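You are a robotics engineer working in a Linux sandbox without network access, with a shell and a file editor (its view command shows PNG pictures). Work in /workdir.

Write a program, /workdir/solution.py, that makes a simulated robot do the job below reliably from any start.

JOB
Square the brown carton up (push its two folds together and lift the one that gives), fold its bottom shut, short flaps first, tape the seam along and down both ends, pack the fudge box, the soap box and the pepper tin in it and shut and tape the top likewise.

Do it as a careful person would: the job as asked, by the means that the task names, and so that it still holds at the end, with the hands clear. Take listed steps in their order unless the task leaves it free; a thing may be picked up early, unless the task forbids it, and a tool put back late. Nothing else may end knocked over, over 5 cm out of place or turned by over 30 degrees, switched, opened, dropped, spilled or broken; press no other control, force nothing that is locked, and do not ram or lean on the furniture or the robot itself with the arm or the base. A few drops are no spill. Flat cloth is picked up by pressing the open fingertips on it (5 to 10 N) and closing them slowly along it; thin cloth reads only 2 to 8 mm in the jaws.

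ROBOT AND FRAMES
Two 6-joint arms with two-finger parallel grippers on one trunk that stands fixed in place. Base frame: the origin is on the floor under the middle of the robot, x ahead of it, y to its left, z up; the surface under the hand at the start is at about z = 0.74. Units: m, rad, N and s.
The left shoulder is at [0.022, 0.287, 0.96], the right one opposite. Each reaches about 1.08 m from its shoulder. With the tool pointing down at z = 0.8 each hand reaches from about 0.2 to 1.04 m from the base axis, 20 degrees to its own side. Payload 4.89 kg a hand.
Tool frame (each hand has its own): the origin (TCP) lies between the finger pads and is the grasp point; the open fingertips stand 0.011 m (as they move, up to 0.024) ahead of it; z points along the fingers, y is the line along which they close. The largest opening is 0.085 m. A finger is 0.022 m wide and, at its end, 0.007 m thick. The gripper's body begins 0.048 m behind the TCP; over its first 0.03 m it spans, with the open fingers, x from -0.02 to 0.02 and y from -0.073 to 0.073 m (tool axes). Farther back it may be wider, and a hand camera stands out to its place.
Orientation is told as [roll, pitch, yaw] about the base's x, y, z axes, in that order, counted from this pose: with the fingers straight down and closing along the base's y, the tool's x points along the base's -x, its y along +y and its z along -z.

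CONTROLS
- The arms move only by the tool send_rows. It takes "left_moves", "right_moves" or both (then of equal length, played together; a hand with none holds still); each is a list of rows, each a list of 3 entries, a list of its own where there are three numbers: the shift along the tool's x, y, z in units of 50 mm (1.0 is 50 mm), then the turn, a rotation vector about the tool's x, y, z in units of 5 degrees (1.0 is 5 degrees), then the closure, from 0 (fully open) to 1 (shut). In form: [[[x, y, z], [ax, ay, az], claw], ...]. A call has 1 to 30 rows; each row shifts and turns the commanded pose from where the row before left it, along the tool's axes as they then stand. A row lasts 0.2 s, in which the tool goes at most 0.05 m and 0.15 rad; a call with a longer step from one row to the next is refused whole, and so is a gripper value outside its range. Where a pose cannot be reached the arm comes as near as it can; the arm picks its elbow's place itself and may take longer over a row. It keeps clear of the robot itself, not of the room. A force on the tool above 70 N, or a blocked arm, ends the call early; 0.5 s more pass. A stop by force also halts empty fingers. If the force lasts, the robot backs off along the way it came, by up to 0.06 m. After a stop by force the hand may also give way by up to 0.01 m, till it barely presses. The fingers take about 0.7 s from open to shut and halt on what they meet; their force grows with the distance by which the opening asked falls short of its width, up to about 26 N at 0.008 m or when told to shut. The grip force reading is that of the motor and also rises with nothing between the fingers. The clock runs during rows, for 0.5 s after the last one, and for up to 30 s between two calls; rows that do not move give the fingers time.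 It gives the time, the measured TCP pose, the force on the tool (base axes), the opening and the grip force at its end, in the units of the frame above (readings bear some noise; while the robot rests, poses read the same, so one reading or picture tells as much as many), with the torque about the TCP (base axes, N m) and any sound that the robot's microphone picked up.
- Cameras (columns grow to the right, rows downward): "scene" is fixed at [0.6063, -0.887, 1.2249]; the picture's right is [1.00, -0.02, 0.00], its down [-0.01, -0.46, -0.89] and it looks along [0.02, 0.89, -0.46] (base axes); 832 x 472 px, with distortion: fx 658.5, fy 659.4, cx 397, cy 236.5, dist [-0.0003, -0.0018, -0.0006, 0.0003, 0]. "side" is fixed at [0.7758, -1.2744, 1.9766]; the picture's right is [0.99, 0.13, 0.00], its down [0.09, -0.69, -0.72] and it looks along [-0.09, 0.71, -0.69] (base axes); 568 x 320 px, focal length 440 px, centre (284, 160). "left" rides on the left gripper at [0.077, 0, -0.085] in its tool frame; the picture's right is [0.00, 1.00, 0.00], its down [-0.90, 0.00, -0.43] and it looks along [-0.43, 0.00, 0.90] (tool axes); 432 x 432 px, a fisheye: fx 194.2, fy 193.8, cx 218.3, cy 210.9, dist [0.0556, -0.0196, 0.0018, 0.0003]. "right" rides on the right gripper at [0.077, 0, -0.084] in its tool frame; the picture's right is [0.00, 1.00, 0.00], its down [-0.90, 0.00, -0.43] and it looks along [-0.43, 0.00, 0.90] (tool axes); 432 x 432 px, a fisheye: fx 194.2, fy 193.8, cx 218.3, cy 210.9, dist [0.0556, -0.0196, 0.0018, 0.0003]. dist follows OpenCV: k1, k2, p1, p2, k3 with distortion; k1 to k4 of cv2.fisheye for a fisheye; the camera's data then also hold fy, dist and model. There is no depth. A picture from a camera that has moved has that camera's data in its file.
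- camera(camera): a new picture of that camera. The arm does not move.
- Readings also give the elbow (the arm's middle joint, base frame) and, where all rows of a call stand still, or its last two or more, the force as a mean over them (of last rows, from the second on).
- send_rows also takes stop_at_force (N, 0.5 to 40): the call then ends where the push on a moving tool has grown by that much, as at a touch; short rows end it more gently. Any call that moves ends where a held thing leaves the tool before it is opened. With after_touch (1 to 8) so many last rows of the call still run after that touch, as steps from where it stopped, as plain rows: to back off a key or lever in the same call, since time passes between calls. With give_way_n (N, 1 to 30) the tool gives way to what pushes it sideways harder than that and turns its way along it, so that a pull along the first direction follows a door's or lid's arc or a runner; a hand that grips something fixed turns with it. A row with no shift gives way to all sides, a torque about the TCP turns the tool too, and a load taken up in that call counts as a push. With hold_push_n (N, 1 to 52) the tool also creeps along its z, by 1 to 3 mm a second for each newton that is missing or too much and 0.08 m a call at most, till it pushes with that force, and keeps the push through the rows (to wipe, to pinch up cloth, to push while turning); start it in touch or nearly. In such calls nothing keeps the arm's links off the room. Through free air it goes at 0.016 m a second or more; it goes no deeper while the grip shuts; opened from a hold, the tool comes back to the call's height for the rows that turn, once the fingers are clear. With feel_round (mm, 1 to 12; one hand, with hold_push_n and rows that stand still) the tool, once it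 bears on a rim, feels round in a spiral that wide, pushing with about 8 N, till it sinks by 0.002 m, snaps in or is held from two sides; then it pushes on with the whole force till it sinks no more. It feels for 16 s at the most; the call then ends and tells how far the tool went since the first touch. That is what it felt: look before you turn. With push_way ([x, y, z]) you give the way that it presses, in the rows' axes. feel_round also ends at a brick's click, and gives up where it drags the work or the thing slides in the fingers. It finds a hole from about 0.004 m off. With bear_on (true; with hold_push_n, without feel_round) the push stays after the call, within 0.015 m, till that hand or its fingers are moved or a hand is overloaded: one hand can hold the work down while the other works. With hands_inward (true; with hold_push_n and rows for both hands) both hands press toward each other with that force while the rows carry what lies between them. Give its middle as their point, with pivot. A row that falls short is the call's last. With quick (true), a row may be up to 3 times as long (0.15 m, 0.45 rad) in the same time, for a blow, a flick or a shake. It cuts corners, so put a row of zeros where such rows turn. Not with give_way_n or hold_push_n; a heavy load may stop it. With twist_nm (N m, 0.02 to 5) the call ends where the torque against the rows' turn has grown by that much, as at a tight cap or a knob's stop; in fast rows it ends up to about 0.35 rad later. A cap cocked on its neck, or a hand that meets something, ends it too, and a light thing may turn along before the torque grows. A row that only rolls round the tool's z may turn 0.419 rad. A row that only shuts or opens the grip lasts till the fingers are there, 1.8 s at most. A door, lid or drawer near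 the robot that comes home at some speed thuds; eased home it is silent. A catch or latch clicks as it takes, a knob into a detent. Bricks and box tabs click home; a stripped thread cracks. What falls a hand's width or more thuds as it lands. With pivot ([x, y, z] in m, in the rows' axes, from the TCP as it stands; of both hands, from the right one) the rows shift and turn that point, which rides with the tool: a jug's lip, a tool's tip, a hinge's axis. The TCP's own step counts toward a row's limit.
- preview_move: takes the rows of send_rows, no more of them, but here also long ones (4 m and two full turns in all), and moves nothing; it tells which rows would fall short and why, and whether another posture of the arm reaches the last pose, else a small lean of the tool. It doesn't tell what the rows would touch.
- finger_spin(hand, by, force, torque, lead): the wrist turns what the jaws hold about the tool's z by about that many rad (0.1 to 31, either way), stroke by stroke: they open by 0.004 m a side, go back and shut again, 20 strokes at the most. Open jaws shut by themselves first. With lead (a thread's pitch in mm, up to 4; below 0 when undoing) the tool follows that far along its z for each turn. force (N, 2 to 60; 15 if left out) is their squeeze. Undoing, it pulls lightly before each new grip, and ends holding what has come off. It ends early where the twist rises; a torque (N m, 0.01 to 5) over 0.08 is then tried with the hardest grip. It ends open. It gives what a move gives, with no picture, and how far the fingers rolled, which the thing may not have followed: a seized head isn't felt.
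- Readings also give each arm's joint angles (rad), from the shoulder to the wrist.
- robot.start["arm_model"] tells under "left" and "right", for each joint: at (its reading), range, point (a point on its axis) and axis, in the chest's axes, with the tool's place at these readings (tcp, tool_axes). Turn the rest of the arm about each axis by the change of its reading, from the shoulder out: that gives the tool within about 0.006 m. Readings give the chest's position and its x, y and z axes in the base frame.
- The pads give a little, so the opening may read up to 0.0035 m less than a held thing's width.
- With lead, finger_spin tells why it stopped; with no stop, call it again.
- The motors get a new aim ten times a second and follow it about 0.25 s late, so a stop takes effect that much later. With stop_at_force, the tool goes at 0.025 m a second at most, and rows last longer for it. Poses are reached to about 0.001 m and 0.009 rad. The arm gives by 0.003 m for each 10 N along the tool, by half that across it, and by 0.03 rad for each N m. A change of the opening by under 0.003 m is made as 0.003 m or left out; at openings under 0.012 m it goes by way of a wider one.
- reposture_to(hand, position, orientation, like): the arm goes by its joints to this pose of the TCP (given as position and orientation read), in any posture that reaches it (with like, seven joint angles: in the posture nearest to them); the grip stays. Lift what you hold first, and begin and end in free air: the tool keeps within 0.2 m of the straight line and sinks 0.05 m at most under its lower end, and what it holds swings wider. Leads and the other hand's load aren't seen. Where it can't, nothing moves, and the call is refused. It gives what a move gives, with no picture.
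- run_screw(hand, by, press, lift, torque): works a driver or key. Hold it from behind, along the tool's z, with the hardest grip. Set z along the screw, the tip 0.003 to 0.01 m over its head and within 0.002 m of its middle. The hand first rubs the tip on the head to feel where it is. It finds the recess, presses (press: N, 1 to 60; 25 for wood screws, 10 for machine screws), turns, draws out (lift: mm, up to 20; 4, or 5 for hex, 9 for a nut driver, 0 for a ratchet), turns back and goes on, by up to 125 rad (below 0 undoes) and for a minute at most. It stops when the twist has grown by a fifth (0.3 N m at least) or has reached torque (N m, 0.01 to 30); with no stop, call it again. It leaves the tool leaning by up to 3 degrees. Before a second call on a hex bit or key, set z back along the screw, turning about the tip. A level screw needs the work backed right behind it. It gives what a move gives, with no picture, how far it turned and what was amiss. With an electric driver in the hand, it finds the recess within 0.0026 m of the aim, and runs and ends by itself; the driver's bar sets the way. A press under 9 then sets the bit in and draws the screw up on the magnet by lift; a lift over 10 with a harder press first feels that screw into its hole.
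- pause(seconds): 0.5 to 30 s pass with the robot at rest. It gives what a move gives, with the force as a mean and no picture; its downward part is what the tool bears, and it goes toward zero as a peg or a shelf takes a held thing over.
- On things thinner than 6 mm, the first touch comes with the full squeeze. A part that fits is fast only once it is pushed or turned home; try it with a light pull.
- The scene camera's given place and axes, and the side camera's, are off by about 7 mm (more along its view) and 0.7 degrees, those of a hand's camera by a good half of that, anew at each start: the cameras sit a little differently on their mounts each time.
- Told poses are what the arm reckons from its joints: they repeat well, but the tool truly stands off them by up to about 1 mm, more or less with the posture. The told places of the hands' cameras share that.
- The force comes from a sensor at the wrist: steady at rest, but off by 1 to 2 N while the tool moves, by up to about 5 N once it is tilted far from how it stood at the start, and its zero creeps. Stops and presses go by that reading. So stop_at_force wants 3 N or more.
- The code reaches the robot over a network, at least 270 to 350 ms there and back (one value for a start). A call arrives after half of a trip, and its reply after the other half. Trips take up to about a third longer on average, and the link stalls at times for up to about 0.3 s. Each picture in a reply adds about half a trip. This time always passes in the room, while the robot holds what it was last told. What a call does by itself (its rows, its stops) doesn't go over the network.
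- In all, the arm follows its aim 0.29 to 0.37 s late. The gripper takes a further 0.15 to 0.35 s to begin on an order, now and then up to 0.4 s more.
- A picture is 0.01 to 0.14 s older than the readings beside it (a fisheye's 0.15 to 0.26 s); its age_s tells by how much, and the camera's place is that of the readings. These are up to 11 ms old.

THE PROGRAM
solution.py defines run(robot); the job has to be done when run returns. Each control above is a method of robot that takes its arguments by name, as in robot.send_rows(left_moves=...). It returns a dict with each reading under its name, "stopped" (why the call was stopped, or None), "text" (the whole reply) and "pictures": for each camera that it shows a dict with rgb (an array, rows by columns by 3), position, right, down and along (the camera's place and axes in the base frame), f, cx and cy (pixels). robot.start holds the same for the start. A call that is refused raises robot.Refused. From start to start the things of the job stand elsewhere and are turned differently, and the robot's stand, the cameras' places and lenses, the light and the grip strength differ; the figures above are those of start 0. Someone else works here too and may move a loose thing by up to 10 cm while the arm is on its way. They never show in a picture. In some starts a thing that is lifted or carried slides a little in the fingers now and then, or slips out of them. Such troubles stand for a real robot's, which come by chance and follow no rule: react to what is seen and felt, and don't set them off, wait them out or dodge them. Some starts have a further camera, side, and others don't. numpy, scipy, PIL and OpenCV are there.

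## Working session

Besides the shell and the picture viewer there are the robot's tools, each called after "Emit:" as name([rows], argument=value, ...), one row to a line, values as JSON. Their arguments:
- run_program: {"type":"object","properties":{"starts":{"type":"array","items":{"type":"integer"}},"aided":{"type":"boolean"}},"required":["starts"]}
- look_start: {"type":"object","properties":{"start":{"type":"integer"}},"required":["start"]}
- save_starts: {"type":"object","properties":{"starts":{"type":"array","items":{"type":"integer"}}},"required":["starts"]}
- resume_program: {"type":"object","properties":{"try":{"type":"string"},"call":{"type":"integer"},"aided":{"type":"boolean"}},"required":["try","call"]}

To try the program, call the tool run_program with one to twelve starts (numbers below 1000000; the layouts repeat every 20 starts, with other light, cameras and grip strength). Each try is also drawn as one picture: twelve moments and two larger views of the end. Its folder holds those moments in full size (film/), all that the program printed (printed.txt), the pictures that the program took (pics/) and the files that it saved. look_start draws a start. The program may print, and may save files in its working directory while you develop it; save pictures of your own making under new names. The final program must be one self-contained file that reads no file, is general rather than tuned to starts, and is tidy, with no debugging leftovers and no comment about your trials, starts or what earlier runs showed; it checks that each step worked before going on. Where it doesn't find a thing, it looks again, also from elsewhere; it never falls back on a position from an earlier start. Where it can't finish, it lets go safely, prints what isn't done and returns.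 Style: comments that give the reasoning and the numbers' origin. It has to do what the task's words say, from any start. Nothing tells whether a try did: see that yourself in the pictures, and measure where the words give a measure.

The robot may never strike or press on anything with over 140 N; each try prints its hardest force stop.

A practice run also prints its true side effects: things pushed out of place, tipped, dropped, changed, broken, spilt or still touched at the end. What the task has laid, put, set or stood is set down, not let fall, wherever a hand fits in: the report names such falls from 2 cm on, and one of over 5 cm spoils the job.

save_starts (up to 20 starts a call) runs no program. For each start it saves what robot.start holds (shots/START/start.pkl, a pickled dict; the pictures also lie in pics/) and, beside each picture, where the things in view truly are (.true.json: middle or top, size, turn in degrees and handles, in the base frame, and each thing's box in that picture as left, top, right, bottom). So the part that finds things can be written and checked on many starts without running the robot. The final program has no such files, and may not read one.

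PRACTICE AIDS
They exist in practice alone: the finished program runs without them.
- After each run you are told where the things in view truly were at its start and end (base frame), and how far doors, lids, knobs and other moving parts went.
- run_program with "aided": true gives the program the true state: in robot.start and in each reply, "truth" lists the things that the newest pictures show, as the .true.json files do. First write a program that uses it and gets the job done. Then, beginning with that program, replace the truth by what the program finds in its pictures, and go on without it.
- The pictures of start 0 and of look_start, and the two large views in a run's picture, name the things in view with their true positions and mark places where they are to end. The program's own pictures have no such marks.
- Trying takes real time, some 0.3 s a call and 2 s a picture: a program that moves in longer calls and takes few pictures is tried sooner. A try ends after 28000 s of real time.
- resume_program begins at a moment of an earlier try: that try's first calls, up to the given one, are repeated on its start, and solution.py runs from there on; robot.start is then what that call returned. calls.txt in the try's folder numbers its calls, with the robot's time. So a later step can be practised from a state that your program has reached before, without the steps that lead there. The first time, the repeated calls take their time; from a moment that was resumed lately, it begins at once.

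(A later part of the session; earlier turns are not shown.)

```bash
cd /workdir && cat src/c_vision.py src/d_things.py
```

```text
# -------------------------------------------------------------------- vision
# Things are found by laying a wire model over the hand cameras' pictures: first a
# search over all places that the thing may have, then a fit to the edges.

class View:
    """A hand camera's picture, made ready for measuring."""

    def __init__(self, picture, mount=np.zeros(6), wood=None):
        self.picture, self.wood = picture, wood
        self.remount(mount)
        rgb = np.asarray(picture['rgb'], np.float32)
        # Logarithms make a contrast the same in light and shade and under any colour cast.
        self.sharp, self.soft = (np.log(cv2.GaussianBlur(rgb, (0, 0), s) + 8) for s in (0.7, 1.5))
        rows, columns = np.indices(rgb.shape[:2])
        # The black gripper fills the picture from the fingertips down; the lens ends at 1.1 rad.
        bright = np.exp(self.sharp.max(-1))
        black = (bright < 0.3 * np.percentile(bright, 95)) & (rows > picture['cy'] - 10)
        black = cv2.morphologyEx(black.astype(np.uint8), cv2.MORPH_OPEN, np.ones((7, 7)))
        clear = cv2.dilate(black, np.ones((9, 9))) == 0
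        clear &= np.hypot(columns - picture['cx'], rows - picture['cy']) < 1.12 * picture['f']
        self.clear = cv2.erode(clear.astype(np.float32), np.ones((5, 5)), borderValue=0)

    def remount(self, mount):
        """Corrects the told camera by a shift and a turn in its own axes."""
        told = np.array([self.picture[k] for k in ('right', 'down', 'along')], float)
        self.eye = self.picture['position'] + mount[:3] @ told
        self.axes = turn(mount[3:]).T @ told

    def pixels(self, points):
        p = self.picture
        x, y, z = np.moveaxis((points - self.eye) @ self.axes.T, -1, 0)
        r = np.hypot(x, y) + 1e-9
        angle = np.arctan2(r, z)
        scale = angle * np.polyval([*p['dist'][3::-1], 1], np.minimum(angle * angle, 2)) / r
        return np.stack([p['cx'] + p['f'] * scale * x, p['cy'] + p['fy'] * scale * y], -1)

    def tints(self, points):
        """Red and blue against green at some points, and whether each point is in sight."""
        pixels = self.pixels(points)
        colour = sample(self.soft, pixels)
        return colour[..., [0, 2]] - colour[..., [1]], sample(self.clear, pixels) > 0.5


def sample(image, pixels):
    flat = np.asarray(pixels, np.float32).reshape(1, -1, 2)
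    # cv2.remap takes under 32768 points in a row.
    parts = [cv2.remap(image, flat[:, i:i + 32000], None, cv2.INTER_LINEAR)[0]
             for i in range(0, flat.shape[1], 32000)]
    return np.concatenate(parts).reshape(pixels.shape[:-1] + image.shape[2:])


def ring(corners):
    return list(zip(corners, np.roll(corners, -1, 0)))


def rectangle(length, width, height, x=0.0, y=0.0):
    return np.array([[x + a * length / 2, y + b * width / 2, height]
                     for a, b in ((-1, -1), (1, -1), (1, 1), (-1, 1))])


def circle(radius, height, x=0.0, y=0.0):
    a = np.arange(16) * np.pi / 8
    return np.c_[x + radius * np.cos(a), y + radius * np.sin(a), np.full(16, height)]


class Shape:
    """Edges and dark lines cut into short pieces, and the faces that may hide them."""

    def __init__(self, edges, lines=(), faces=(), piece=0.025):
        middles, halves, dark = [], [], []
        for is_line, group in enumerate((edges, lines)):
            for a, b in group:
                a, b = np.array(a, float), np.array(b, float)
                n = max(1, round(norm(b - a) / piece))
                middles += [a + (b - a) * (k + 0.5) / n for k in range(n)]
                halves += [(b - a) / (2 * n)] * n
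                dark += [is_line] * n
        self.middles, self.halves, self.dark = np.array(middles), np.array(halves), np.array(dark, bool)
        self.faces = [np.array(f, float) for f in faces]

    def seen_from(self, eye):
        """Which pieces an eye (in the shape's axes) sees; a face does not hide its own rim."""
        rays = self.middles - eye
        seen = norm(np.cross(unit(rays), unit(self.halves))) > 0.25
        for a, b, _, d in self.faces:
            normal = np.cross(b - a, d - a)
            t = ((a - eye) @ normal) / (rays @ normal + 1e-12)
            hit = eye + t[:, None] * rays - a
            within = [np.abs(hit @ e / (e @ e) - 0.5) < 0.5 for e in (b - a, d - a)]
            seen &= ~(within[0] & within[1] & (t > 0) & ((1 - t) * norm(rays) > 0.006))
        return seen

    def lay(self, view, places, seen):
        """Middle, half length and normal of the pieces in a picture, for one or many places."""
        places = np.asarray(places)[..., None, :]
        a, b = (view.pixels(to_base(places, (self.middles + s * self.halves)[seen])) for s in (-0.7, 0.7))
        along = (b - a) / 2
        return (a + b) / 2, along, along[..., ::-1] * [1, -1] / (norm(along)[..., None] + 1e-6)


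def strength(left, middle, right, dark):
    """From 0 to 1: how well three colours across a piece make an edge, or a dark line."""
    step = norm(left - right) / np.sqrt(3)
    dip = np.maximum(np.minimum(left.mean(-1), right.mean(-1)) - middle.mean(-1), 0)
    contrast = np.where(dark, 2 * dip, step) ** 2
    return contrast / (contrast + 0.1 ** 2)        # grain and noise stay under a tenth


def rough_scores(shape, views, places):
    """How well the shape lies on edges at each place, with about 3 pixels of play."""
    total, count = np.zeros(len(places)), np.zeros(len(places))
    for view in views:
        seen = shape.seen_from(to_own(np.mean(places, 0), view.eye))
        for i in range(0, len(places), 4000):
            middle, along, normal = shape.lay(view, places[i:i + 4000], seen)
            colours = [sum(sample(view.soft, middle + s * along + k * normal) for s in (-1, 1)) / 2
                       for k in (-3, 0, 3)]
            clear = sample(view.clear, middle)
            total[i:i + 4000] += (clear * strength(*colours, shape.dark[seen])).sum(1)
            count[i:i + 4000] += clear.sum(1)
    # Twenty pieces of a poor score are added, so that a place half out of sight cannot win.
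    return (total + 20 * 0.2) / (count + 20)


def edge_marks(shape, view, place, play):
    """For each piece in sight: the best edge within play pixels across it, and its strength."""
    seen = shape.seen_from(to_own(place, view.eye))
    seen[seen] = sample(view.clear, shape.lay(view, place, seen)[0]) > 0.5 if seen.any() else []
    if not seen.any():
        return seen, np.zeros((0, 2)), np.zeros((0, 2)), np.zeros(0)
    middle, along, normal = shape.lay(view, place, seen)
    offsets = span(play + 2, 0.25)
    points = middle[:, None] + offsets[:, None] * normal[:, None]
    colour = np.mean([sample(view.sharp, points + s * along[:, None]) for s in (-1, -0.5, 0, 0.5, 1)], 0)
    dark = shape.dark[seen][:, None, None]
    before, after = np.where(dark, colour[:, :-16], colour[:, 3:-13]), np.where(dark, colour[:, 16:], colour[:, 13:-3])
    score = strength(before, colour[:, 8:-8], after, dark[..., 0])
    # Of the peaks, a fair one close by is preferred to a stronger one farther off.
    offsets, score = offsets[9:-9], score[:, 1:-1] * (score[:, 1:-1] >= np.maximum(score[:, :-2], score[:, 2:]))
    best = np.argmax(score * np.exp(-0.5 * (offsets / play) ** 2), 1)
    return seen, middle + offsets[best][:, None] * normal, normal, score[np.arange(len(best)), best]


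def fit(shape, views, place):
    """Pulls the shape onto the nearest edges. Gives the place, its score and the pieces in sight."""
    place = np.array(place, float)
    for play in (5, 3, 2):
        marks = [(view, *edge_marks(shape, view, place, play)) for view in views]

        def misses(p):
            off = [((shape.lay(view, p, seen)[0] - mark) * normal).sum(1) for view, seen, mark, normal, _ in marks]
            return np.concatenate(off)

        weight, start = np.concatenate([m[4] for m in marks]), place
        # The weak pull towards the start holds what the edges leave free, as a tin's yaw.
        place = least_squares(lambda p: np.r_[misses(p) * weight, (p - start) * [30, 30, 5]], place,
                              loss='cauchy', f_scale=play / 4, x_scale=[0.001, 0.001, 0.01], max_nfev=8).x
    hits = weight * np.exp(-0.5 * misses(place) ** 2)
    return place, (hits.sum() + 5 * 0.2) / (len(hits) + 5), len(hits)


def search(shape, views, places, bonus=0.0, tries=6):
    """The best fit, started from the few best places that lie apart."""
    scores = rough_scores(shape, views, places) + bonus
    extra = np.broadcast_to(bonus, scores.shape)
    found = []
    for _ in range(min(tries, len(places))):
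        i = np.argmax(scores)
        place, score, count = fit(shape, views, places[i])
        found.append((score + extra[i], place, score, count))
        scores[(norm(places[:, :2] - places[i, :2]) < 0.015) & (np.abs(places[:, 2] - places[i, 2]) < 0.1)] = -9
    return max(found, key=lambda f: f[0])[1:]


# Colours are judged against the table's wood, which takes out the camera's cast.
COLOURS = {'brown': lambda r, b: (np.abs(r) < 0.15) & (np.abs(b) < 0.12),
           'red': lambda r, b: (r > 0.25) & (b > -0.1),
           'orange': lambda r, b: (r > 0.08) & (b < -0.2),
           'blue': lambda r, b: b - r > 0.58,
           'pale': lambda r, b: (b > 0.1) & (r < 0) & (b - r < 0.7)}


def share(colour, views, places, points):
    """The share of a thing's points that have a colour, for each place that it may have."""
    points = to_base(np.asarray(places)[..., None, :], points)
    hits = count = 0
    for view in views:
        tint, clear = view.tints(points)
        hits = hits + (COLOURS[colour](*np.moveaxis(tint - view.wood, -1, 0)) & clear)
        count = count + clear
    return np.where(count > 0, hits / np.maximum(count, 1), 0.2).mean(-1)       # 0.2 where none sees it


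def around(place, reach, swing, step=0.007, turn_step=0.05):
    return place + grid(span(reach, step), span(reach, step), span(swing, turn_step))


def calibrate(views):
    """How one hand's camera truly sits, from its pictures at different turns of the wrist.

    The pictures are drawn as maps of one level plane. A corner has to lie at the same
    place in all of them, but for the parallax of its own height.
    """
    level, cell, cells = TABLE + 0.02, 0.0015, 560
    origin = np.r_[views[-1].eye[:2] - cells * cell / 2, level]

    def points(uv):
        return origin + np.concatenate([uv * cell, 0 * uv[..., :1]], -1)

    maps = []
    for view in views:
        pixels = view.pixels(points(np.indices((cells, cells)).T))
        grey = sample(view.sharp, pixels).mean(-1)
        grey = np.clip(128 + 150 * (grey - cv2.GaussianBlur(grey, (0, 0), 8)), 0, 255).astype(np.uint8)
        maps.append((grey, cv2.erode((sample(view.clear, pixels) > 0.9).astype(np.uint8), np.ones((19, 19)))))
    pairs = []
    for (i, (a, clear_a)), (j, (b, clear_b)) in itertools.combinations(enumerate(maps), 2):
        here = cv2.goodFeaturesToTrack(a, 250, 0.02, 9, mask=clear_a & clear_b, blockSize=7)
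        if here is None:
            continue
        there = cv2.calcOpticalFlowPyrLK(a, b, here, None, winSize=(17, 17), maxLevel=3)[0]
        back, found, unlike = cv2.calcOpticalFlowPyrLK(b, a, there, None, winSize=(17, 17), maxLevel=3)
        good = ((norm(back - here) < 0.4) & (found > 0) & (unlike < 12))[:, 0]
        rays = [(points(uv[good, 0]) - views[k].eye) @ views[k].axes.T for k, uv in ((i, here), (j, there))]
        pairs.append((views[i], views[j], *rays))

    def misses(mount):
        for view in views:
            view.remount(mount)
        out = []
        for a, b, rays_a, rays_b in pairs:
            ra, rb = (r / -r[:, 2:] for r in (rays_a @ a.axes, rays_b @ b.axes))
            miss = (a.eye + ra * (a.eye[2] - level) - b.eye - rb * (b.eye[2] - level))[:, :2]
            miss *= (a.picture['position'][2] - level) / (a.eye[2] - level)     # or lower would seem better
            # A corner may lie 0.03 m off the plane; tracking is good to about 0.7 mm.
            parallax = 0.03 * (ra - rb)[:, :2]
            way = unit(parallax + 1e-9)
            out += [(miss * way).sum(1) / np.hypot(0.0007, norm(parallax)),
                    (miss[:, 0] * way[:, 1] - miss[:, 1] * way[:, 0]) / 0.0007]
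        return np.concatenate(out)

    spread = np.array([0.004] * 3 + [0.008] * 3)       # of the mounts, as told
    mount = np.zeros(6)
    for scale in (10, 5, 2, 1, 1):
        trust = 1 / np.hypot(1, misses(mount) / scale)
        mount = least_squares(lambda m: np.r_[trust * misses(m), 2 * m / spread], mount, x_scale=spread).x
    return mount, int((np.abs(misses(mount)) < 1.5).sum()), len(misses(mount))


# ---------------------------------------------------------------- the things
# Sizes are measured in the pictures and by touch. A thing's x axis is its long one.

def block(length, width, height, foot):
    top, bottom = rectangle(length, width, foot + height), rectangle(length, width, foot)
    sides = [[a, b, d, c] for (a, b), (c, d) in zip(ring(top), ring(bottom))]
    return Shape(ring(top) * 2 + ring(bottom) + list(zip(top, bottom)), faces=[top] + sides, piece=0.02)


# The table's place is its near left corner: x along the near edge, y towards the wall.
TABLE_RIM = Shape([([0, 0, 0], [0.92, 0, 0]), ([0, 0, 0], [0, 0.42, 0]),
                   ([0.925, 0, 0], [0.925, 0.3, 0])], piece=0.04)

# The flat carton's place is its middle. Its slots lie 0.17 m from the left fold.
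FLAT = Shape(ring(rectangle(0.409, 0.270, 0.006)),
             [([-0.035, s * 0.055, 0.013], [-0.035, s * 0.134, 0.013]) for s in (-1, 1)] * 2
             + [([-0.2, s * 0.049, 0.01], [0.2, s * 0.049, 0.01]) for s in (-1, 1)])

# The tape gun lies on its side, x from the handle to the nose.
GUN = Shape(ring(rectangle(0.125, 0.019, 0.044, -0.0865, -0.0165)) * 2 + ring(circle(0.037, 0.054, 0.038, 0.01))
            + ring(circle(0.053, 0.053, 0.038, 0.01)) + ring(circle(0.012, 0.054, 0.145, -0.05)[::2]))
GUN_RED = np.vstack([grid(np.arange(-0.14, -0.03, 0.015), [-0.0165], [0.044]), circle(0.025, 0.054, 0.038, 0.01)[::2]])

BOARD = 0.009       # the thickness of the board that the goods stand on
GOODS = {'pepper tin': ('red', (0.055, 0.055, 0.039)), 'soap box': ('blue', (0.085, 0.054, 0.034)),
         'fudge box': ('pale', (0.12, 0.055, 0.036))}


def find_table(views):
    places = grid(np.arange(0.05, 0.5, 0.012), np.arange(-0.2, 0.5, 0.012), rad(np.arange(-105, 11, 2)))
    # The top is brighter than its dark rim and the floor beside it.
    near, left = np.arange(0.03, 0.9, 0.1), np.arange(0.03, 0.4, 0.06)
    sides = [np.vstack([grid(near, [d], [0]), grid([d], left, [0]), grid([0.925 - d], left[:3], [0])])
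             for d in (0.015, -0.025)]
    brighter = 0
    for view in views:
        inner, outer = (view.pixels(to_base(places[:, None], points)) for points in sides)
        step = sample(view.soft, inner)[..., 0] - sample(view.soft, outer)[..., 0]
        brighter += ((step > 0.2) * sample(view.clear, inner)).mean(1) / len(views)
    likely = np.argsort(-brighter)[:3000]
    return search(TABLE_RIM, views, places[likely], brighter[likely], tries=10)


def wood_tint(views, table):
    tints = [view.tints(to_base(table, grid(np.arange(0.3, 0.7, 0.01), np.arange(0.02, 0.3, 0.01), [0])))
             for view in views]
    return np.median(np.vstack([tint[clear] for tint, clear in tints]), 0)


def free_depth(views, table):
    """How far from its near edge the middle of the table is free of the leaflet behind."""
    depths = np.arange(0.22, 0.5, 0.005)
    first = []
    for x in (0.4, 0.47, 0.54, 0.61):
        pale = share('pale', views, [moved(table, x, y) for y in depths], grid(span(0.03, 0.01), [0, 0.01], [0]))
        first.append(depths[np.argmax(np.r_[pale[:-1] > 0.6, True])])
    return min(first)


def find_flat(views, places):
    brown = share('brown', views, places, grid(span(0.18, 0.09), span(0.11, 0.11), [0.008]))
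    likely = brown > brown.max() - 0.15
    return search(FLAT, views, places[likely], 0.3 * brown[likely])


def find_gun(views, spots):
    """spots are places where its red hub may be."""
    spots = spots[np.argsort(-share('red', views, spots, circle(0.025, 0.054)[::2]))[:150]]
    places = np.array([moved((x, y, yaw), -0.038, -0.01) for x, y, _ in spots for yaw in span(np.pi, 0.06)])
    red = share('red', views, places, GUN_RED)
    likely = np.argsort(-red)[:800]
    return search(GUN, views, places[likely], 0.5 * red[likely])


def goods_shape(name, foot):
    size = GOODS[name][1]
    if name == 'pepper tin':
        return Shape(ring(circle(size[0] / 2, foot + size[2])))
    return block(*size, foot)


def find_goods(name, views, spots, foot=BOARD):
    """spots are places where its middle may be."""
    colour, (length, width, height) = GOODS[name]
    # Glare whitens a top in some views, so the colour only narrows the search.
    like = share(colour, views, spots, np.vstack([circle(r, foot + height)[::2] for r in (0.01, 0.021)]))
    likely = like >= 0.6 * like.max()
    yaws = [0] if name == 'pepper tin' else np.arange(0, np.pi, 0.09)
    places = np.array([(x, y, yaw) for x, y, _ in spots[likely] for yaw in yaws])
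    place, score, count = search(goods_shape(name, foot), views, places, 0.3 * np.repeat(like[likely], len(yaws)))
    return place, score * (like.max() > 0.25), count


def find_board(views, goods):
    middle = np.median([place[:2] for place in goods.values()], 0)
    places = around(np.r_[middle, goods['fudge box'][2]], 0.06, 0.5, 0.008, 0.06)
    pale = share('pale', views, places, grid([-0.07, 0.07], span(0.15, 0.05), [BOARD]))
    return search(Shape(ring(rectangle(0.16, 0.33, BOARD))), views, places, 0.5 * pale, tries=3)


# The squared carton's place is the middle of its walls. Half sizes, over the 3.5 mm card:
HALF_LENGTH, HALF_WIDTH, HALF_HEIGHT = 0.1235, 0.0885, 0.0525
FLAP = 0.0855
# For each pair of flaps: how far its hinges are from the middle, sideways and upwards.
SHORT_HINGE, LONG_HINGE = (0.1218, 0.0465), (0.0868, 0.0505)
# The flaps' angles in degrees (short ones, long ones) at one end of the carton.
OPEN, SHORTS_IN, AJAR, SHUT = (0, 0), (90, 0), (90, 52), (90, 90)


def carton_level(lower):
    """The height of the middle when the carton stands on an end, or lies (None)."""
    return {None: HALF_WIDTH, OPEN: LONG_HINGE[1] + FLAP, SHUT: HALF_HEIGHT + 0.001}[lower]


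def carton_shape(upper, lower, lying=False, skew=0.0):
    """When it lies, its upper end faces -y. With skew (degrees) the short walls lean to -x."""
    faces, edges = [], []
    for out, along, half, across, (aside, height), which in ((EX, EY, HALF_LENGTH, HALF_WIDTH, SHORT_HINGE, 0),
                                                             (EY, EX, HALF_WIDTH, HALF_LENGTH, LONG_HINGE, 1)):
        for s in (-1, 1):
            wall = [s * half * out + a * across * along + b * height * Z
                    for a, b in ((-1, -1), (1, -1), (1, 1), (-1, 1))]
            faces.append(wall)
            edges += [wall[1:3], wall[::3]] * which
            for up, end in ((1, upper), (-1, lower)):
                reach = FLAP * lean(-s * out, end[which]) * [1, 1, up]
                a, b = (s * aside * out + t * (across - 0.004) * along + up * height * Z for t in (-1, 1))
                faces.append([a, b, b + reach, a + reach])
                edges += [(a + reach, b + reach)] * (end != SHUT) + [(a, b)] * (end[which] > 0)
                edges += [(a, a + reach), (b, b + reach)] * which * (end != SHUT)
    frame = np.array([EX, lean(-EX, skew), -EY] if lying else [EX, EY, Z])
    middle = carton_level(None if lying else lower) * frame[1 if lying else 2] * [0, 0, 1]
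    return Shape(np.array(edges) @ frame + middle, faces=np.array(faces) @ frame + middle, piece=0.03)
```

```bash
cd /workdir && cat src/e_poses.py
```

```text
# --------------------------------------------------------- the hands' poses
# Pure geometry, shared by the planning and the moves. Angles here are in degrees.

HALF_OPEN, HALF_OPEN_TIP = 0.45, 0.0212     # a closure, and how far the tips then stand ahead of the TCP
FINGER = 0.011                              # half a finger's width
HALF_FLAT, SHORT_WALL = 0.205, 0.17


def tip_pose(tip, up, camera_side, closure=HALF_OPEN):
    """The pose that has the fingertips at a point and the hand along up from there."""
    ahead = np.interp(closure, [0, HALF_OPEN, 1], [0.011, HALF_OPEN_TIP, 0.024])
    return tip + ahead * up, tool(-up, camera_side), closure


def vantage(hand, target, distance, tilt, bearing=0.0, roll=0.0):
    """The camera looks at a target from its own shoulder's side, past the fingers."""
    home = SHOULDER[hand] - target
    side = axes((0, 0, np.arctan2(home[1], home[0]) + rad(bearing)))[0]
    up = lean(side, tilt)
    rotation = turn(rad(roll) * up) @ tool(-up, side)
    return target + distance * up - rotation @ CAMERA, rotation, 0.0


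def on_flat(flat, height):
    """Both hands over the flat carton's walls, to slide it."""
    x = axes(flat)[0]
    return {hand: tip_pose(spot(flat, s * 0.12, 0, height), lean(s * x, 5), s * x) for hand, s in SIDE.items()}


def at_folds(flat, out, height=0.003):
    """Both hands beside the flat carton's two folds, the cameras turned away from it."""
    x = axes(flat)[0]
    return {hand: tip_pose(spot(flat, s * (HALF_FLAT + FINGER + out), 0, height), Z, s * x)
            for hand, s in SIDE.items()}


def leaning_back(touching, x):
    """The left hand leans 14 degrees about its tips' inner edge, to make room for the rising wall."""
    edge = touching[0] + FINGER * x - HALF_OPEN_TIP * Z
    q = turn(rad(14) * np.cross(x, Z))
    return edge + q @ (touching[0] - edge) + 0.003 * Z, q @ touching[1]


def raising(touching, x, angle):
    """The right hand carries its fold round the arc of the short wall.

    The creases give at 20 to 30 N, which takes 26 mm of the arms' and the card's spring;
    higher up little is needed. The hand leans over the fold, so that it cannot slip under.
    """
    fold = np.r_[(touching[0] - FINGER * x)[:2], TABLE + 0.0125]
    hinge = fold - SHORT_WALL * x - 0.009 * Z
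    squeeze = np.interp(angle, [3, 6, 15, 30, 45, 70, 85, 100, 120], [26, 24, 12, 4, 2, 3, 5, 5, 2]) / 1000
    over = np.interp(angle, [20, 80, 135], [0, 45, 55])
    point = (hinge + (SHORT_WALL - squeeze) * lean(x, 90 - angle)
             + np.interp(angle, [3, 45], [0, 0.0035]) * lean(x, 90 - over))
    q = turn(rad(over) * np.cross(x, Z))
    return point + q @ (touching[0] - fold), q @ touching[1]


# Turning the carton by a quarter takes the hands through these pitches. The right arm
# cannot reach farther over, and the left forearm would come down on the goods.
PITCH_FROM = {'left': -45, 'right': -70}
PITCH_LEVEL = {'left': -10, 'right': -25}


def clamping(place, level, pitch, out, turned=0):
    """Both hands on the short walls' middles, leaning 22 degrees clear of the flaps."""
    x, y = axes(place)
    poses = {}
    for hand, s in SIDE.items():
        up = np.cos(rad(22)) * lean(y, pitch[hand] + turned) + np.sin(rad(22)) * s * x
        edge = spot(place, s * (HALF_LENGTH + out), 0, level)
        poses[hand] = tip_pose(edge + FINGER * tool(-up, s * x)[:, 0], up, s * x, 0.2)
    return poses


def on_flap(middle, out, hinge, angle, radius, leant):
    """Fingertips on a flap's outer face, radius from its hinge."""
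    normal, up = lean(out, 90 - angle), lean(out, leant)
    across = FINGER * abs(tool(-up, out)[:, 0] @ normal)
    tip = middle + hinge[0] * out + hinge[1] * Z + radius * lean(-out, angle) + (0.002 + across) * normal
    return tip_pose(tip, up, out)


def on_short_flaps(place, level, angle):
    """Near the middle the hands lean apart, or they would meet."""
    leant = np.interp(angle, [0, 60, 110, 140], [0, 10, 10, 0])
    return {hand: on_flap(spot(place, 0, 0, level), s * axes(place)[0], SHORT_HINGE, angle, 0.062, leant)
            for hand, s in SIDE.items()}


def on_long_flaps(place, level, angle):
    """The left hand has the far flap and the right hand the near one."""
    leant = np.interp(angle, [0, 60, 90], [0, 14, 16])
    return {hand: on_flap(spot(place, 0, 0, level), -s * axes(place)[1], LONG_HINGE, angle, 0.058, leant)
            for hand, s in SIDE.items()}


def astride(place, level, above):
    """The left hand, open, with a finger on each long flap and room for the gun on its right."""
    x = axes(place)[0]
    return tip_pose(spot(place, -0.02, 0, level + HALF_HEIGHT + above), lean(-x, 10), -x, 0.0)


def beside_tape(place, level, above):
    """The left hand on the far flap, behind the gun."""
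    y = axes(place)[1]
    return tip_pose(spot(place, 0.05, 0.05, level + HALF_HEIGHT + above), lean(y, 12), y, 0.3)


# In the gun's own axes, from the middle of its width: the grip, the roller's axle and the
# centre of weight. Gripped at 45 degrees, it can be picked up lying and used nose down.
GUN_MID, ROLLER_RADIUS = 0.029, 0.012
GUN_GRIP = np.array([-0.052, -0.017, 0.002]), tool(EX - Z, EX + Z)
ROLLER, GUN_CENTRE = np.array([0.1415, -0.0495, 0]), np.array([0.02, 0, 0])
GUN_BALLS = np.array([[u, -0.017, 0, 0.017] for u in np.arange(-0.14, -0.02, 0.02)]
                     + [[0.038, 0.01, 0, 0.055], [0.105, -0.028, 0, 0.025], [0.135, -0.045, 0, 0.022]])
# The nose's angle from straight down, towards +x. The blade follows the roller and touches
# a wall at 42 degrees or less; it clears the carton's edge from 56 on.
NOSE_START, NOSE_END, NOSE_CUT = -10, 58, 30


def on_gun(gun, above=0.0):
    frame = np.array([*axes(gun), Z]).T
    return spot(gun, 0, 0, GUN_MID + above) + frame @ GUN_GRIP[0], frame @ GUN_GRIP[1]


def of_gun(pose, points):
    """Where points of the gun are while the hand holds it at a pose."""
    return pose[0] + (points - GUN_GRIP[0]) @ (pose[1] @ GUN_GRIP[1].T).T


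def gun_balls(pose):
    return np.c_[of_gun(pose, GUN_BALLS[:, :3]), GUN_BALLS[:, 3]]


def rolling(place, level, x, z, nose):
    """The right hand, when the roller's axle is at (x, z) from the carton's middle, over the seam."""
    along, across = axes(place)
    forward = -lean(-along, nose)
    frame = np.c_[forward, np.cross(-across, forward), -across]
    return spot(place, x, 0, level + z) + frame @ (GUN_GRIP[0] - ROLLER), frame @ GUN_GRIP[1]


# The short flaps must be bent far down to stay shut, and only a strip 0.07 m wide across
# the carton's middle is out of their way. So the fudge goes on the floor there, and the soap
# and the tin on the fudge. For each: its y in the carton, the height of its foot, the side
# (+y or -y) that the camera is on, how far from its middle it is gripped and how far the
# hand leans. The last three keep the camera and the wrist off the long flaps.
PACKING = {'fudge box': (0.0, 0.004, 1, -0.028, 0), 'soap box': (-0.036, 0.04, 1, 0.004, 0),
           'pepper tin': (0.043, 0.04, -1, 0.0, 8)}


def on_goods(name, place, foot):
    """The left hand on one of the goods, its camera on the side of the place's +x."""
    x, (*_, offset, leant) = axes(place)[0], PACKING[name]
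    return spot(place, offset, 0, foot + GOODS[name][1][2] - 0.006), tool(-lean(x, leant), x)


def packed(name, place):
    y, _, side, _, _ = PACKING[name]
    return moved(place, 0, y, side * np.pi / 2)


# ------------------------------------------------------------------ planning

class Room:
    """What the arms must keep clear of, and the choice of places to work at."""

    def __init__(self, table, depth=0.33):
        self.table, self.depth = table, depth
        self.gun = self.board = None
        self.goods = {}

    def gap_to_fixed(self, body):
        d = self.depth
        blocks = [([0, 0, -0.05], [0.93, 0.7, 0]),                  # the table
                  ([0.93, -0.16, -0.05], [2, 0.7, 0.04]),           # the next one, with its things
                  ([0.2, d, 0], [0.8, 0.7, 0.1]),                   # the leaflet, which leans back
                  ([0.2, d + 0.035, 0], [0.8, 0.7, 0.19]), ([0.2, d + 0.07, 0], [0.8, 0.7, 0.27]),
                  ([0, 0.42, 0], [0.3, 0.7, 0.13]),                 # the bag
                  ([0, 0.41, 0.62], [2, 0.7, 0.72]), ([-0.5, 0.69, 0], [2, 0.8, 1])]    # a shelf and the wall
        stand = [([-0.11, -0.56, -0.1], [0.17, 0.56, 0.06]), ([-0.12, -0.05, 0], [-0.02, 0.05, 0.7]),
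                 ([-0.12, -0.15, 0.64], [0.03, 0.15, 0.8])]         # the robot's beam, mast and head
        return min(gap_to_blocks(body, self.table, blocks), gap_to_blocks(body, np.zeros(3), stand))

    def gap_to_loose(self, body, gun=True):
        gaps = [1.0]
        for name, place in self.goods.items():
            half = np.array(GOODS[name][1]) / [2, 2, 1] + BOARD * Z
            gaps.append(gap_to_blocks(body, place, [(-half, half)]))
        if self.board is not None:
            gaps.append(gap_to_blocks(body, self.board, [([-0.08, -0.165, 0], [0.08, 0.165, BOARD])]))
        if gun and self.gun is not None:
            gaps.append(gap(body, gun_balls(on_gun(self.gun))))
        return min(gaps)

    def margin(self, poses, with_gun=False, apart_by=0.045):
        """By how much some poses, held at one time, are in reach and clear; below 0 if not."""
        margins, bodies = [], {}
        for hand, pose in poses.items():
            q = joints(hand, pose)
            if q is None:
                return -1.0
            bodies[hand] = balls(hand, q)
            if hand == 'right' and with_gun:
                bodies[hand] = np.vstack([bodies[hand], gun_balls(pose)[:-2]])
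            # A tenth of a radian to a stretched arm or a joint's end counts as a centimetre.
            margins += [0.1 * min(q[2] - 0.25, (q - JOINT_MIN).min(), (JOINT_MAX - q).min()),
                        self.gap_to_fixed(bodies[hand]) - 0.01, self.gap_to_loose(bodies[hand], not with_gun) + 0.005]
        if len(bodies) == 2:
            margins.append(gap(*bodies.values()) - apart_by)
        return min(margins)

    def turning_margin(self, place, level, turned):
        return min(self.margin(clamping(place, level + up, PITCH_FROM, 0.025, turned)) for up in (0, 0.05))

    def work_margins(self, place):
        """The margins of all that is done with the carton at a place, one at a time."""
        corners = to_base(place, rectangle(2 * HALF_LENGTH, 2 * HALF_WIDTH, 0.02))
        yield to_own(self.table, corners)[:, 1].min() - 0.005
        yield self.gap_to_loose(np.c_[corners, np.full(4, 0.02)])
        for lower in (OPEN, SHUT):
            level = carton_level(lower)
            yield self.margin({'left': beside_tape(place, level, 0),
                               'right': rolling(place, level, -0.137, -0.015, NOSE_END)}, True)
            yield self.margin({'left': beside_tape(place, level, 0),
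                               'right': rolling(place, level, -0.105, 0.065, NOSE_END - 10)}, True)
            yield self.margin({'left': astride(place, level, 0),
                               'right': rolling(place, level, 0.07, 0.065, NOSE_START)}, True, 0.01)
            yield self.margin({'right': rolling(place, level, 0.17, 0, NOSE_START)}, True)
            for poses in (on_short_flaps(place, level + 0.06, -20), on_long_flaps(place, level + 0.06, -15),
                          on_long_flaps(place, level, -15), on_long_flaps(place, level, 90)):
                yield self.margin(poses, apart_by=0.01)
```

```bash
cd /workdir && cat vt.py t6.py && tail -60 solution.py && cat ex.py && nproc
```

```text
# offline helpers for vision tests
import pickle,json,glob,time,sys,numpy as np,cv2
from PIL import Image
G={}
for f in sorted(glob.glob('/workdir/src/[a-e]_*.py')): exec(compile(open(f).read(),f,'exec'),globals())
np.set_printoptions(precision=3,suppress=True,linewidth=200)
def start(k):
    S=pickle.load(open(f'/workdir/shots/{k}/start.pkl','rb')); T={}
    for f in glob.glob(f'/workdir/shots/{k}/pics/*.true.json'):
        for t in json.load(open(f))['things']: T[t['name']]=t
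    return S,T,[View(S['pictures'][h]) for h in HANDS]
def pic(f):
    p=json.load(open(f.replace('.png','.json'))); p['rgb']=np.array(Image.open(f).convert('RGB')); return View(p)
def tp(t): return np.r_[t['centre'][:2],rad(t['yaw'])]
def err(p,t,period=2*np.pi): return np.r_[(p-t)[:2]*1e3,deg(wrap(p[2]-t[2],period))].round(1)
def draw(view,items,s=2,mask=False):
    im=np.array(view.picture['rgb'])
    if mask: im[view.clear<.5]=im[view.clear<.5]//2+np.array([0,0,70],np.uint8)
    im=cv2.resize(im,None,fx=s,fy=s,interpolation=cv2.INTER_CUBIC)
    for shape,place in items:
        seen=shape.seen_from(to_own(place,view.eye)); m,a,n=shape.lay(view,place,seen)
        for p,d in zip(m,a): cv2.line(im,tuple(np.int32(((p-d*.6+.5)*s-.5)*16)),tuple(np.int32(((p+d*.6+.5)*s-.5)*16)),(0,255,0),1,cv2.LINE_AA,4)
    return im
def sheet(ims,cols,f='/workdir/v/a.png'):
    ims=list(ims); ims+=[ims[0]*0]*(-len(ims)%cols)
    Image.fromarray(np.vstack([np.hstack(ims[i:i+cols]) for i in range(0,len(ims),cols)])).save(f)
def flatview(v,p,z,xr,yr,res,xs=(),ys=()):
    X,Y=np.meshgrid(np.arange(xr[0],xr[1],res),np.arange(yr[1],yr[0],-res))
    P=to_base(p,np.stack([X,Y,X*0+z],-1)); im=sample(np.array(v.picture['rgb']),v.pixels(P)).copy()
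    for x in xs: im[::5,int((x-xr[0])/res)]=(0,255,255)
    for y in ys: im[int((yr[1]-y)/res),::5]=(0,255,255)
    return im
def layout(k):
    l=pickle.load(open('/workdir/v/layouts.pkl','rb'))[k]; r=Room(l['table'],l['free']); r.gun=l['gun']; r.goods={n:l[n] for n in GOODS}
    r.board=np.r_[l['soap box'][:2],l['fudge box'][2]]; return r,l
from vt import *
def detail(r,poses,gun=False):
    o=[]
    for h,p in poses.items():
        q=joints(h,p)
        if q is None: o.append(h[0]+' none'); continue
        b=balls(h,q); g=[r.gap_to_fixed(b[i:i+1]) for i in range(len(b))]; i=int(np.argmin(g))
        o.append('%s q%s fixed %.0f ball%d %s loose %.0f'%(h[0],q.round(2),1e3*g[i],i,b[i,:3].round(2),1e3*r.gap_to_loose(b,not gun)))
    return '\n      '.join(o)
if __name__=='__main__':
  for k,x,y,a in ((13,.44,.15,20),(0,.44,.15,20),(6,.48,.19,45)):
    r,l=layout(k); p=moved(r.table,x,y,rad(a)); print(k)
    for lv,t in ((.136,0),(.0885,0),(.186,90)): print(' ',lv,t,detail(r,clamping(p,lv,PITCH_FROM,.025,t)))
    print('  wall',detail(r,{'left':beside_tape(p,.136,0),'right':rolling(p,.136,-.137,-.015,58)},True))
    middle, along, normal = shape.lay(view, place, seen)
    offsets = span(play + 2, 0.25)
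    points = middle[:, None] + offsets[:, None] * normal[:, None]
    colour = np.mean([sample(view.sharp, points + s * along[:, None]) for s in (-1, -0.5, 0, 0.5, 1)], 0)
    dark = shape.dark[seen][:, None, None]
    before, after = np.where(dark, colour[:, :-16], colour[:, 3:-13]), np.where(dark, colour[:, 16:], colour[:, 13:-3])
    score = strength(before, colour[:, 8:-8], after, dark[..., 0])
    offsets = offsets[8:-8]
    best = np.argmax(np.sqrt(score / (1 - score)) * np.exp(-0.5 * (offsets / play) ** 2), 1)
    peak = (best > 0) & (best < len(offsets) - 1)
    return seen, middle + offsets[best][:, None] * normal, normal, score[np.arange(len(best)), best] * peak


def fit(shape, views, place):
    """Pulls the shape onto the nearest edges. Gives the place, its score and the pieces in sight."""
    place = np.array(place, float)
    for play in (5, 3, 2):
        marks = [(view, *edge_marks(shape, view, place, play)) for view in views]

        def misses(p):
            off = [((shape.lay(view, p, seen)[0] - mark) * normal).sum(1) for view, seen, mark, normal, _ in marks]
            return np.concatenate(off)

        weight, start = np.concatenate([m[4] for m in marks]), place
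        # The weak pull towards the start holds what the edges leave free, as a tin's yaw.
        place = least_squares(lambda p: np.r_[misses(p) * weight, (p - start) * [30, 30, 5]], place,
                              loss='cauchy', f_scale=play / 4, x_scale=[0.001, 0.001, 0.01], max_nfev=8).x
    hits = weight * np.exp(-0.5 * misses(place) ** 2)
    return place, (hits.sum() + 5 * 0.2) / (len(hits) + 5), len(hits)


def search(shape, views, places, bonus=0.0, tries=6):
    """The best fit, started from the few best places that lie apart."""
    scores = rough_scores(shape, views, places) + bonus
    extra = np.broadcast_to(bonus, scores.shape)
    found = []
    for _ in range(min(tries, len(places))):
        i = np.argmax(scores)
        place, score, count = fit(shape, views, places[i])
        found.append((score + extra[i], place, score, count))
        scores[(norm(places[:, :2] - places[i, :2]) < 0.015) & (np.abs(places[:, 2] - places[i, 2]) < 0.1)] = -9
    return max(found, key=lambda f: f[0])[1:]


def around(place, reach, swing, step=0.007, turn_step=0.05):
    return place + grid(span(reach, step), span(reach, step), span(swing, turn_step))

TAB=Shape([([0,0,0],[.92,0,0]),([0,0,0],[0,.42,0])],piece=.04)
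def run(robot):
    arms=Arms(robot)
    V=[View(robot.start['pictures'][h]) for h in HANDS]
    P=grid(np.arange(.1,.45,.01),np.arange(-.15,.45,.01),rad(np.arange(-100,11,1.5)))
    table,s,n=search(TAB,V,P); print(table,s,n)
    for yaw in (0,-1.1,1.1):
        goals={}
        for h,x in (('left',.24),('right',.70)):
            eye=spot(table,x,.18,.37); d=eye-SHOULDER[h]; a=np.arctan2(d[1],d[0])+np.pi+yaw
            R=tool(-Z,axes((0,0,a))[0]); goals[h]=(eye-R@CAMERA,R)
        arms.travel(**goals); arms.rest()
        for h in HANDS: robot.camera(camera=h)
from bot import *
a=np.radians(-45); X=np.array([np.cos(a),np.sin(a),0]); Y=np.cross(Z,X)
def tip(c): return np.interp(c,[0,.45,1],[.011,.0212,.024])
def centre(b):
    t={t['name']:t for t in b.r['truth']}
    return (np.array(t['brown carton left wall']['centre'])+t['brown carton right wall']['centre'])/2
def flap(C,out,half,hz,ph,lean,r=.062,dz=0):
    p=np.radians(ph); be=np.radians(lean); d=np.cos(p)*Z-np.sin(p)*out; n=np.cos(p)*out+np.sin(p)*Z
    R=tool(-Z*np.cos(be)-out*np.sin(be),out)
    e=C+out*half+Z*(hz+dz)+r*d+n*(.002+.011*abs(R[:,0]@n))
    return e-R[:,2]*.0212,R,.45
def short(C,ph,dz=0): return {h:flap(C,sg*X,.1218,.0465,ph,np.interp(ph,[0,60,110,140],[0,10,10,0]),dz=dz) for h,sg in (('left',-1),('right',1))}
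def long_(C,ph,dz=0): return {h:flap(C,sg*Y,.0868,.0505,ph,np.interp(ph,[0,60,90],[0,14,16]),r=.058,dz=dz) for h,sg in (('left',1),('right',-1))}
def sw(b,f,C,a0,a1,**k):
    L=[f(C,a) for a in np.linspace(a0,a1,int(abs(a1-a0)/6)+2)[1:]]
    ok=b.play({h:[l[h] for l in L] for h in L[0]},**k); st(b,a1); return ok
Rt=tool(np.array([1,0,-1.]),np.array([1,0,1.])); pt=np.array([-.052,-.017,0.002]); roll=np.array([.141,-.049,0])
def gp(r,th):
    # roller middle at r; th: nose turned from straight down toward +X
    t=np.radians(th); w=-Y; u=np.cos(t)*-Z+np.sin(t)*X; G=np.c_[u,np.cross(w,u),w]
    return r+G@(pt-roll),G@Rt
def rs(b,C,tag=''):
    T=np.array([X,Y,Z]); p,R=b.pose('right'); G=R@Rt.T; r=p+G@(roll-pt); pc,Rc=b.cmd['right']; rc=pc+Rc@Rt.T@(roll-pt)
    t={t['name']:t for t in b.r['truth']}; c=t.get('brown carton',{})
    ang=[round(v['now']) for k,v in t.items() if 'flap' in k and k.split()[2] in('front','back')]
    print(tag,'%.0f'%b.r['clock'],'rc',(T@(rc-C)*1e3).round(0),'r',(T@(r-C)*1e3).round(0),'FR',(T@b.F('right')+[0,0,5.7]).round(1),'FL',(T@b.F('left')).round(1),c.get('centre'),c.get('yaw'),c.get('tilt'),ang)
2
```

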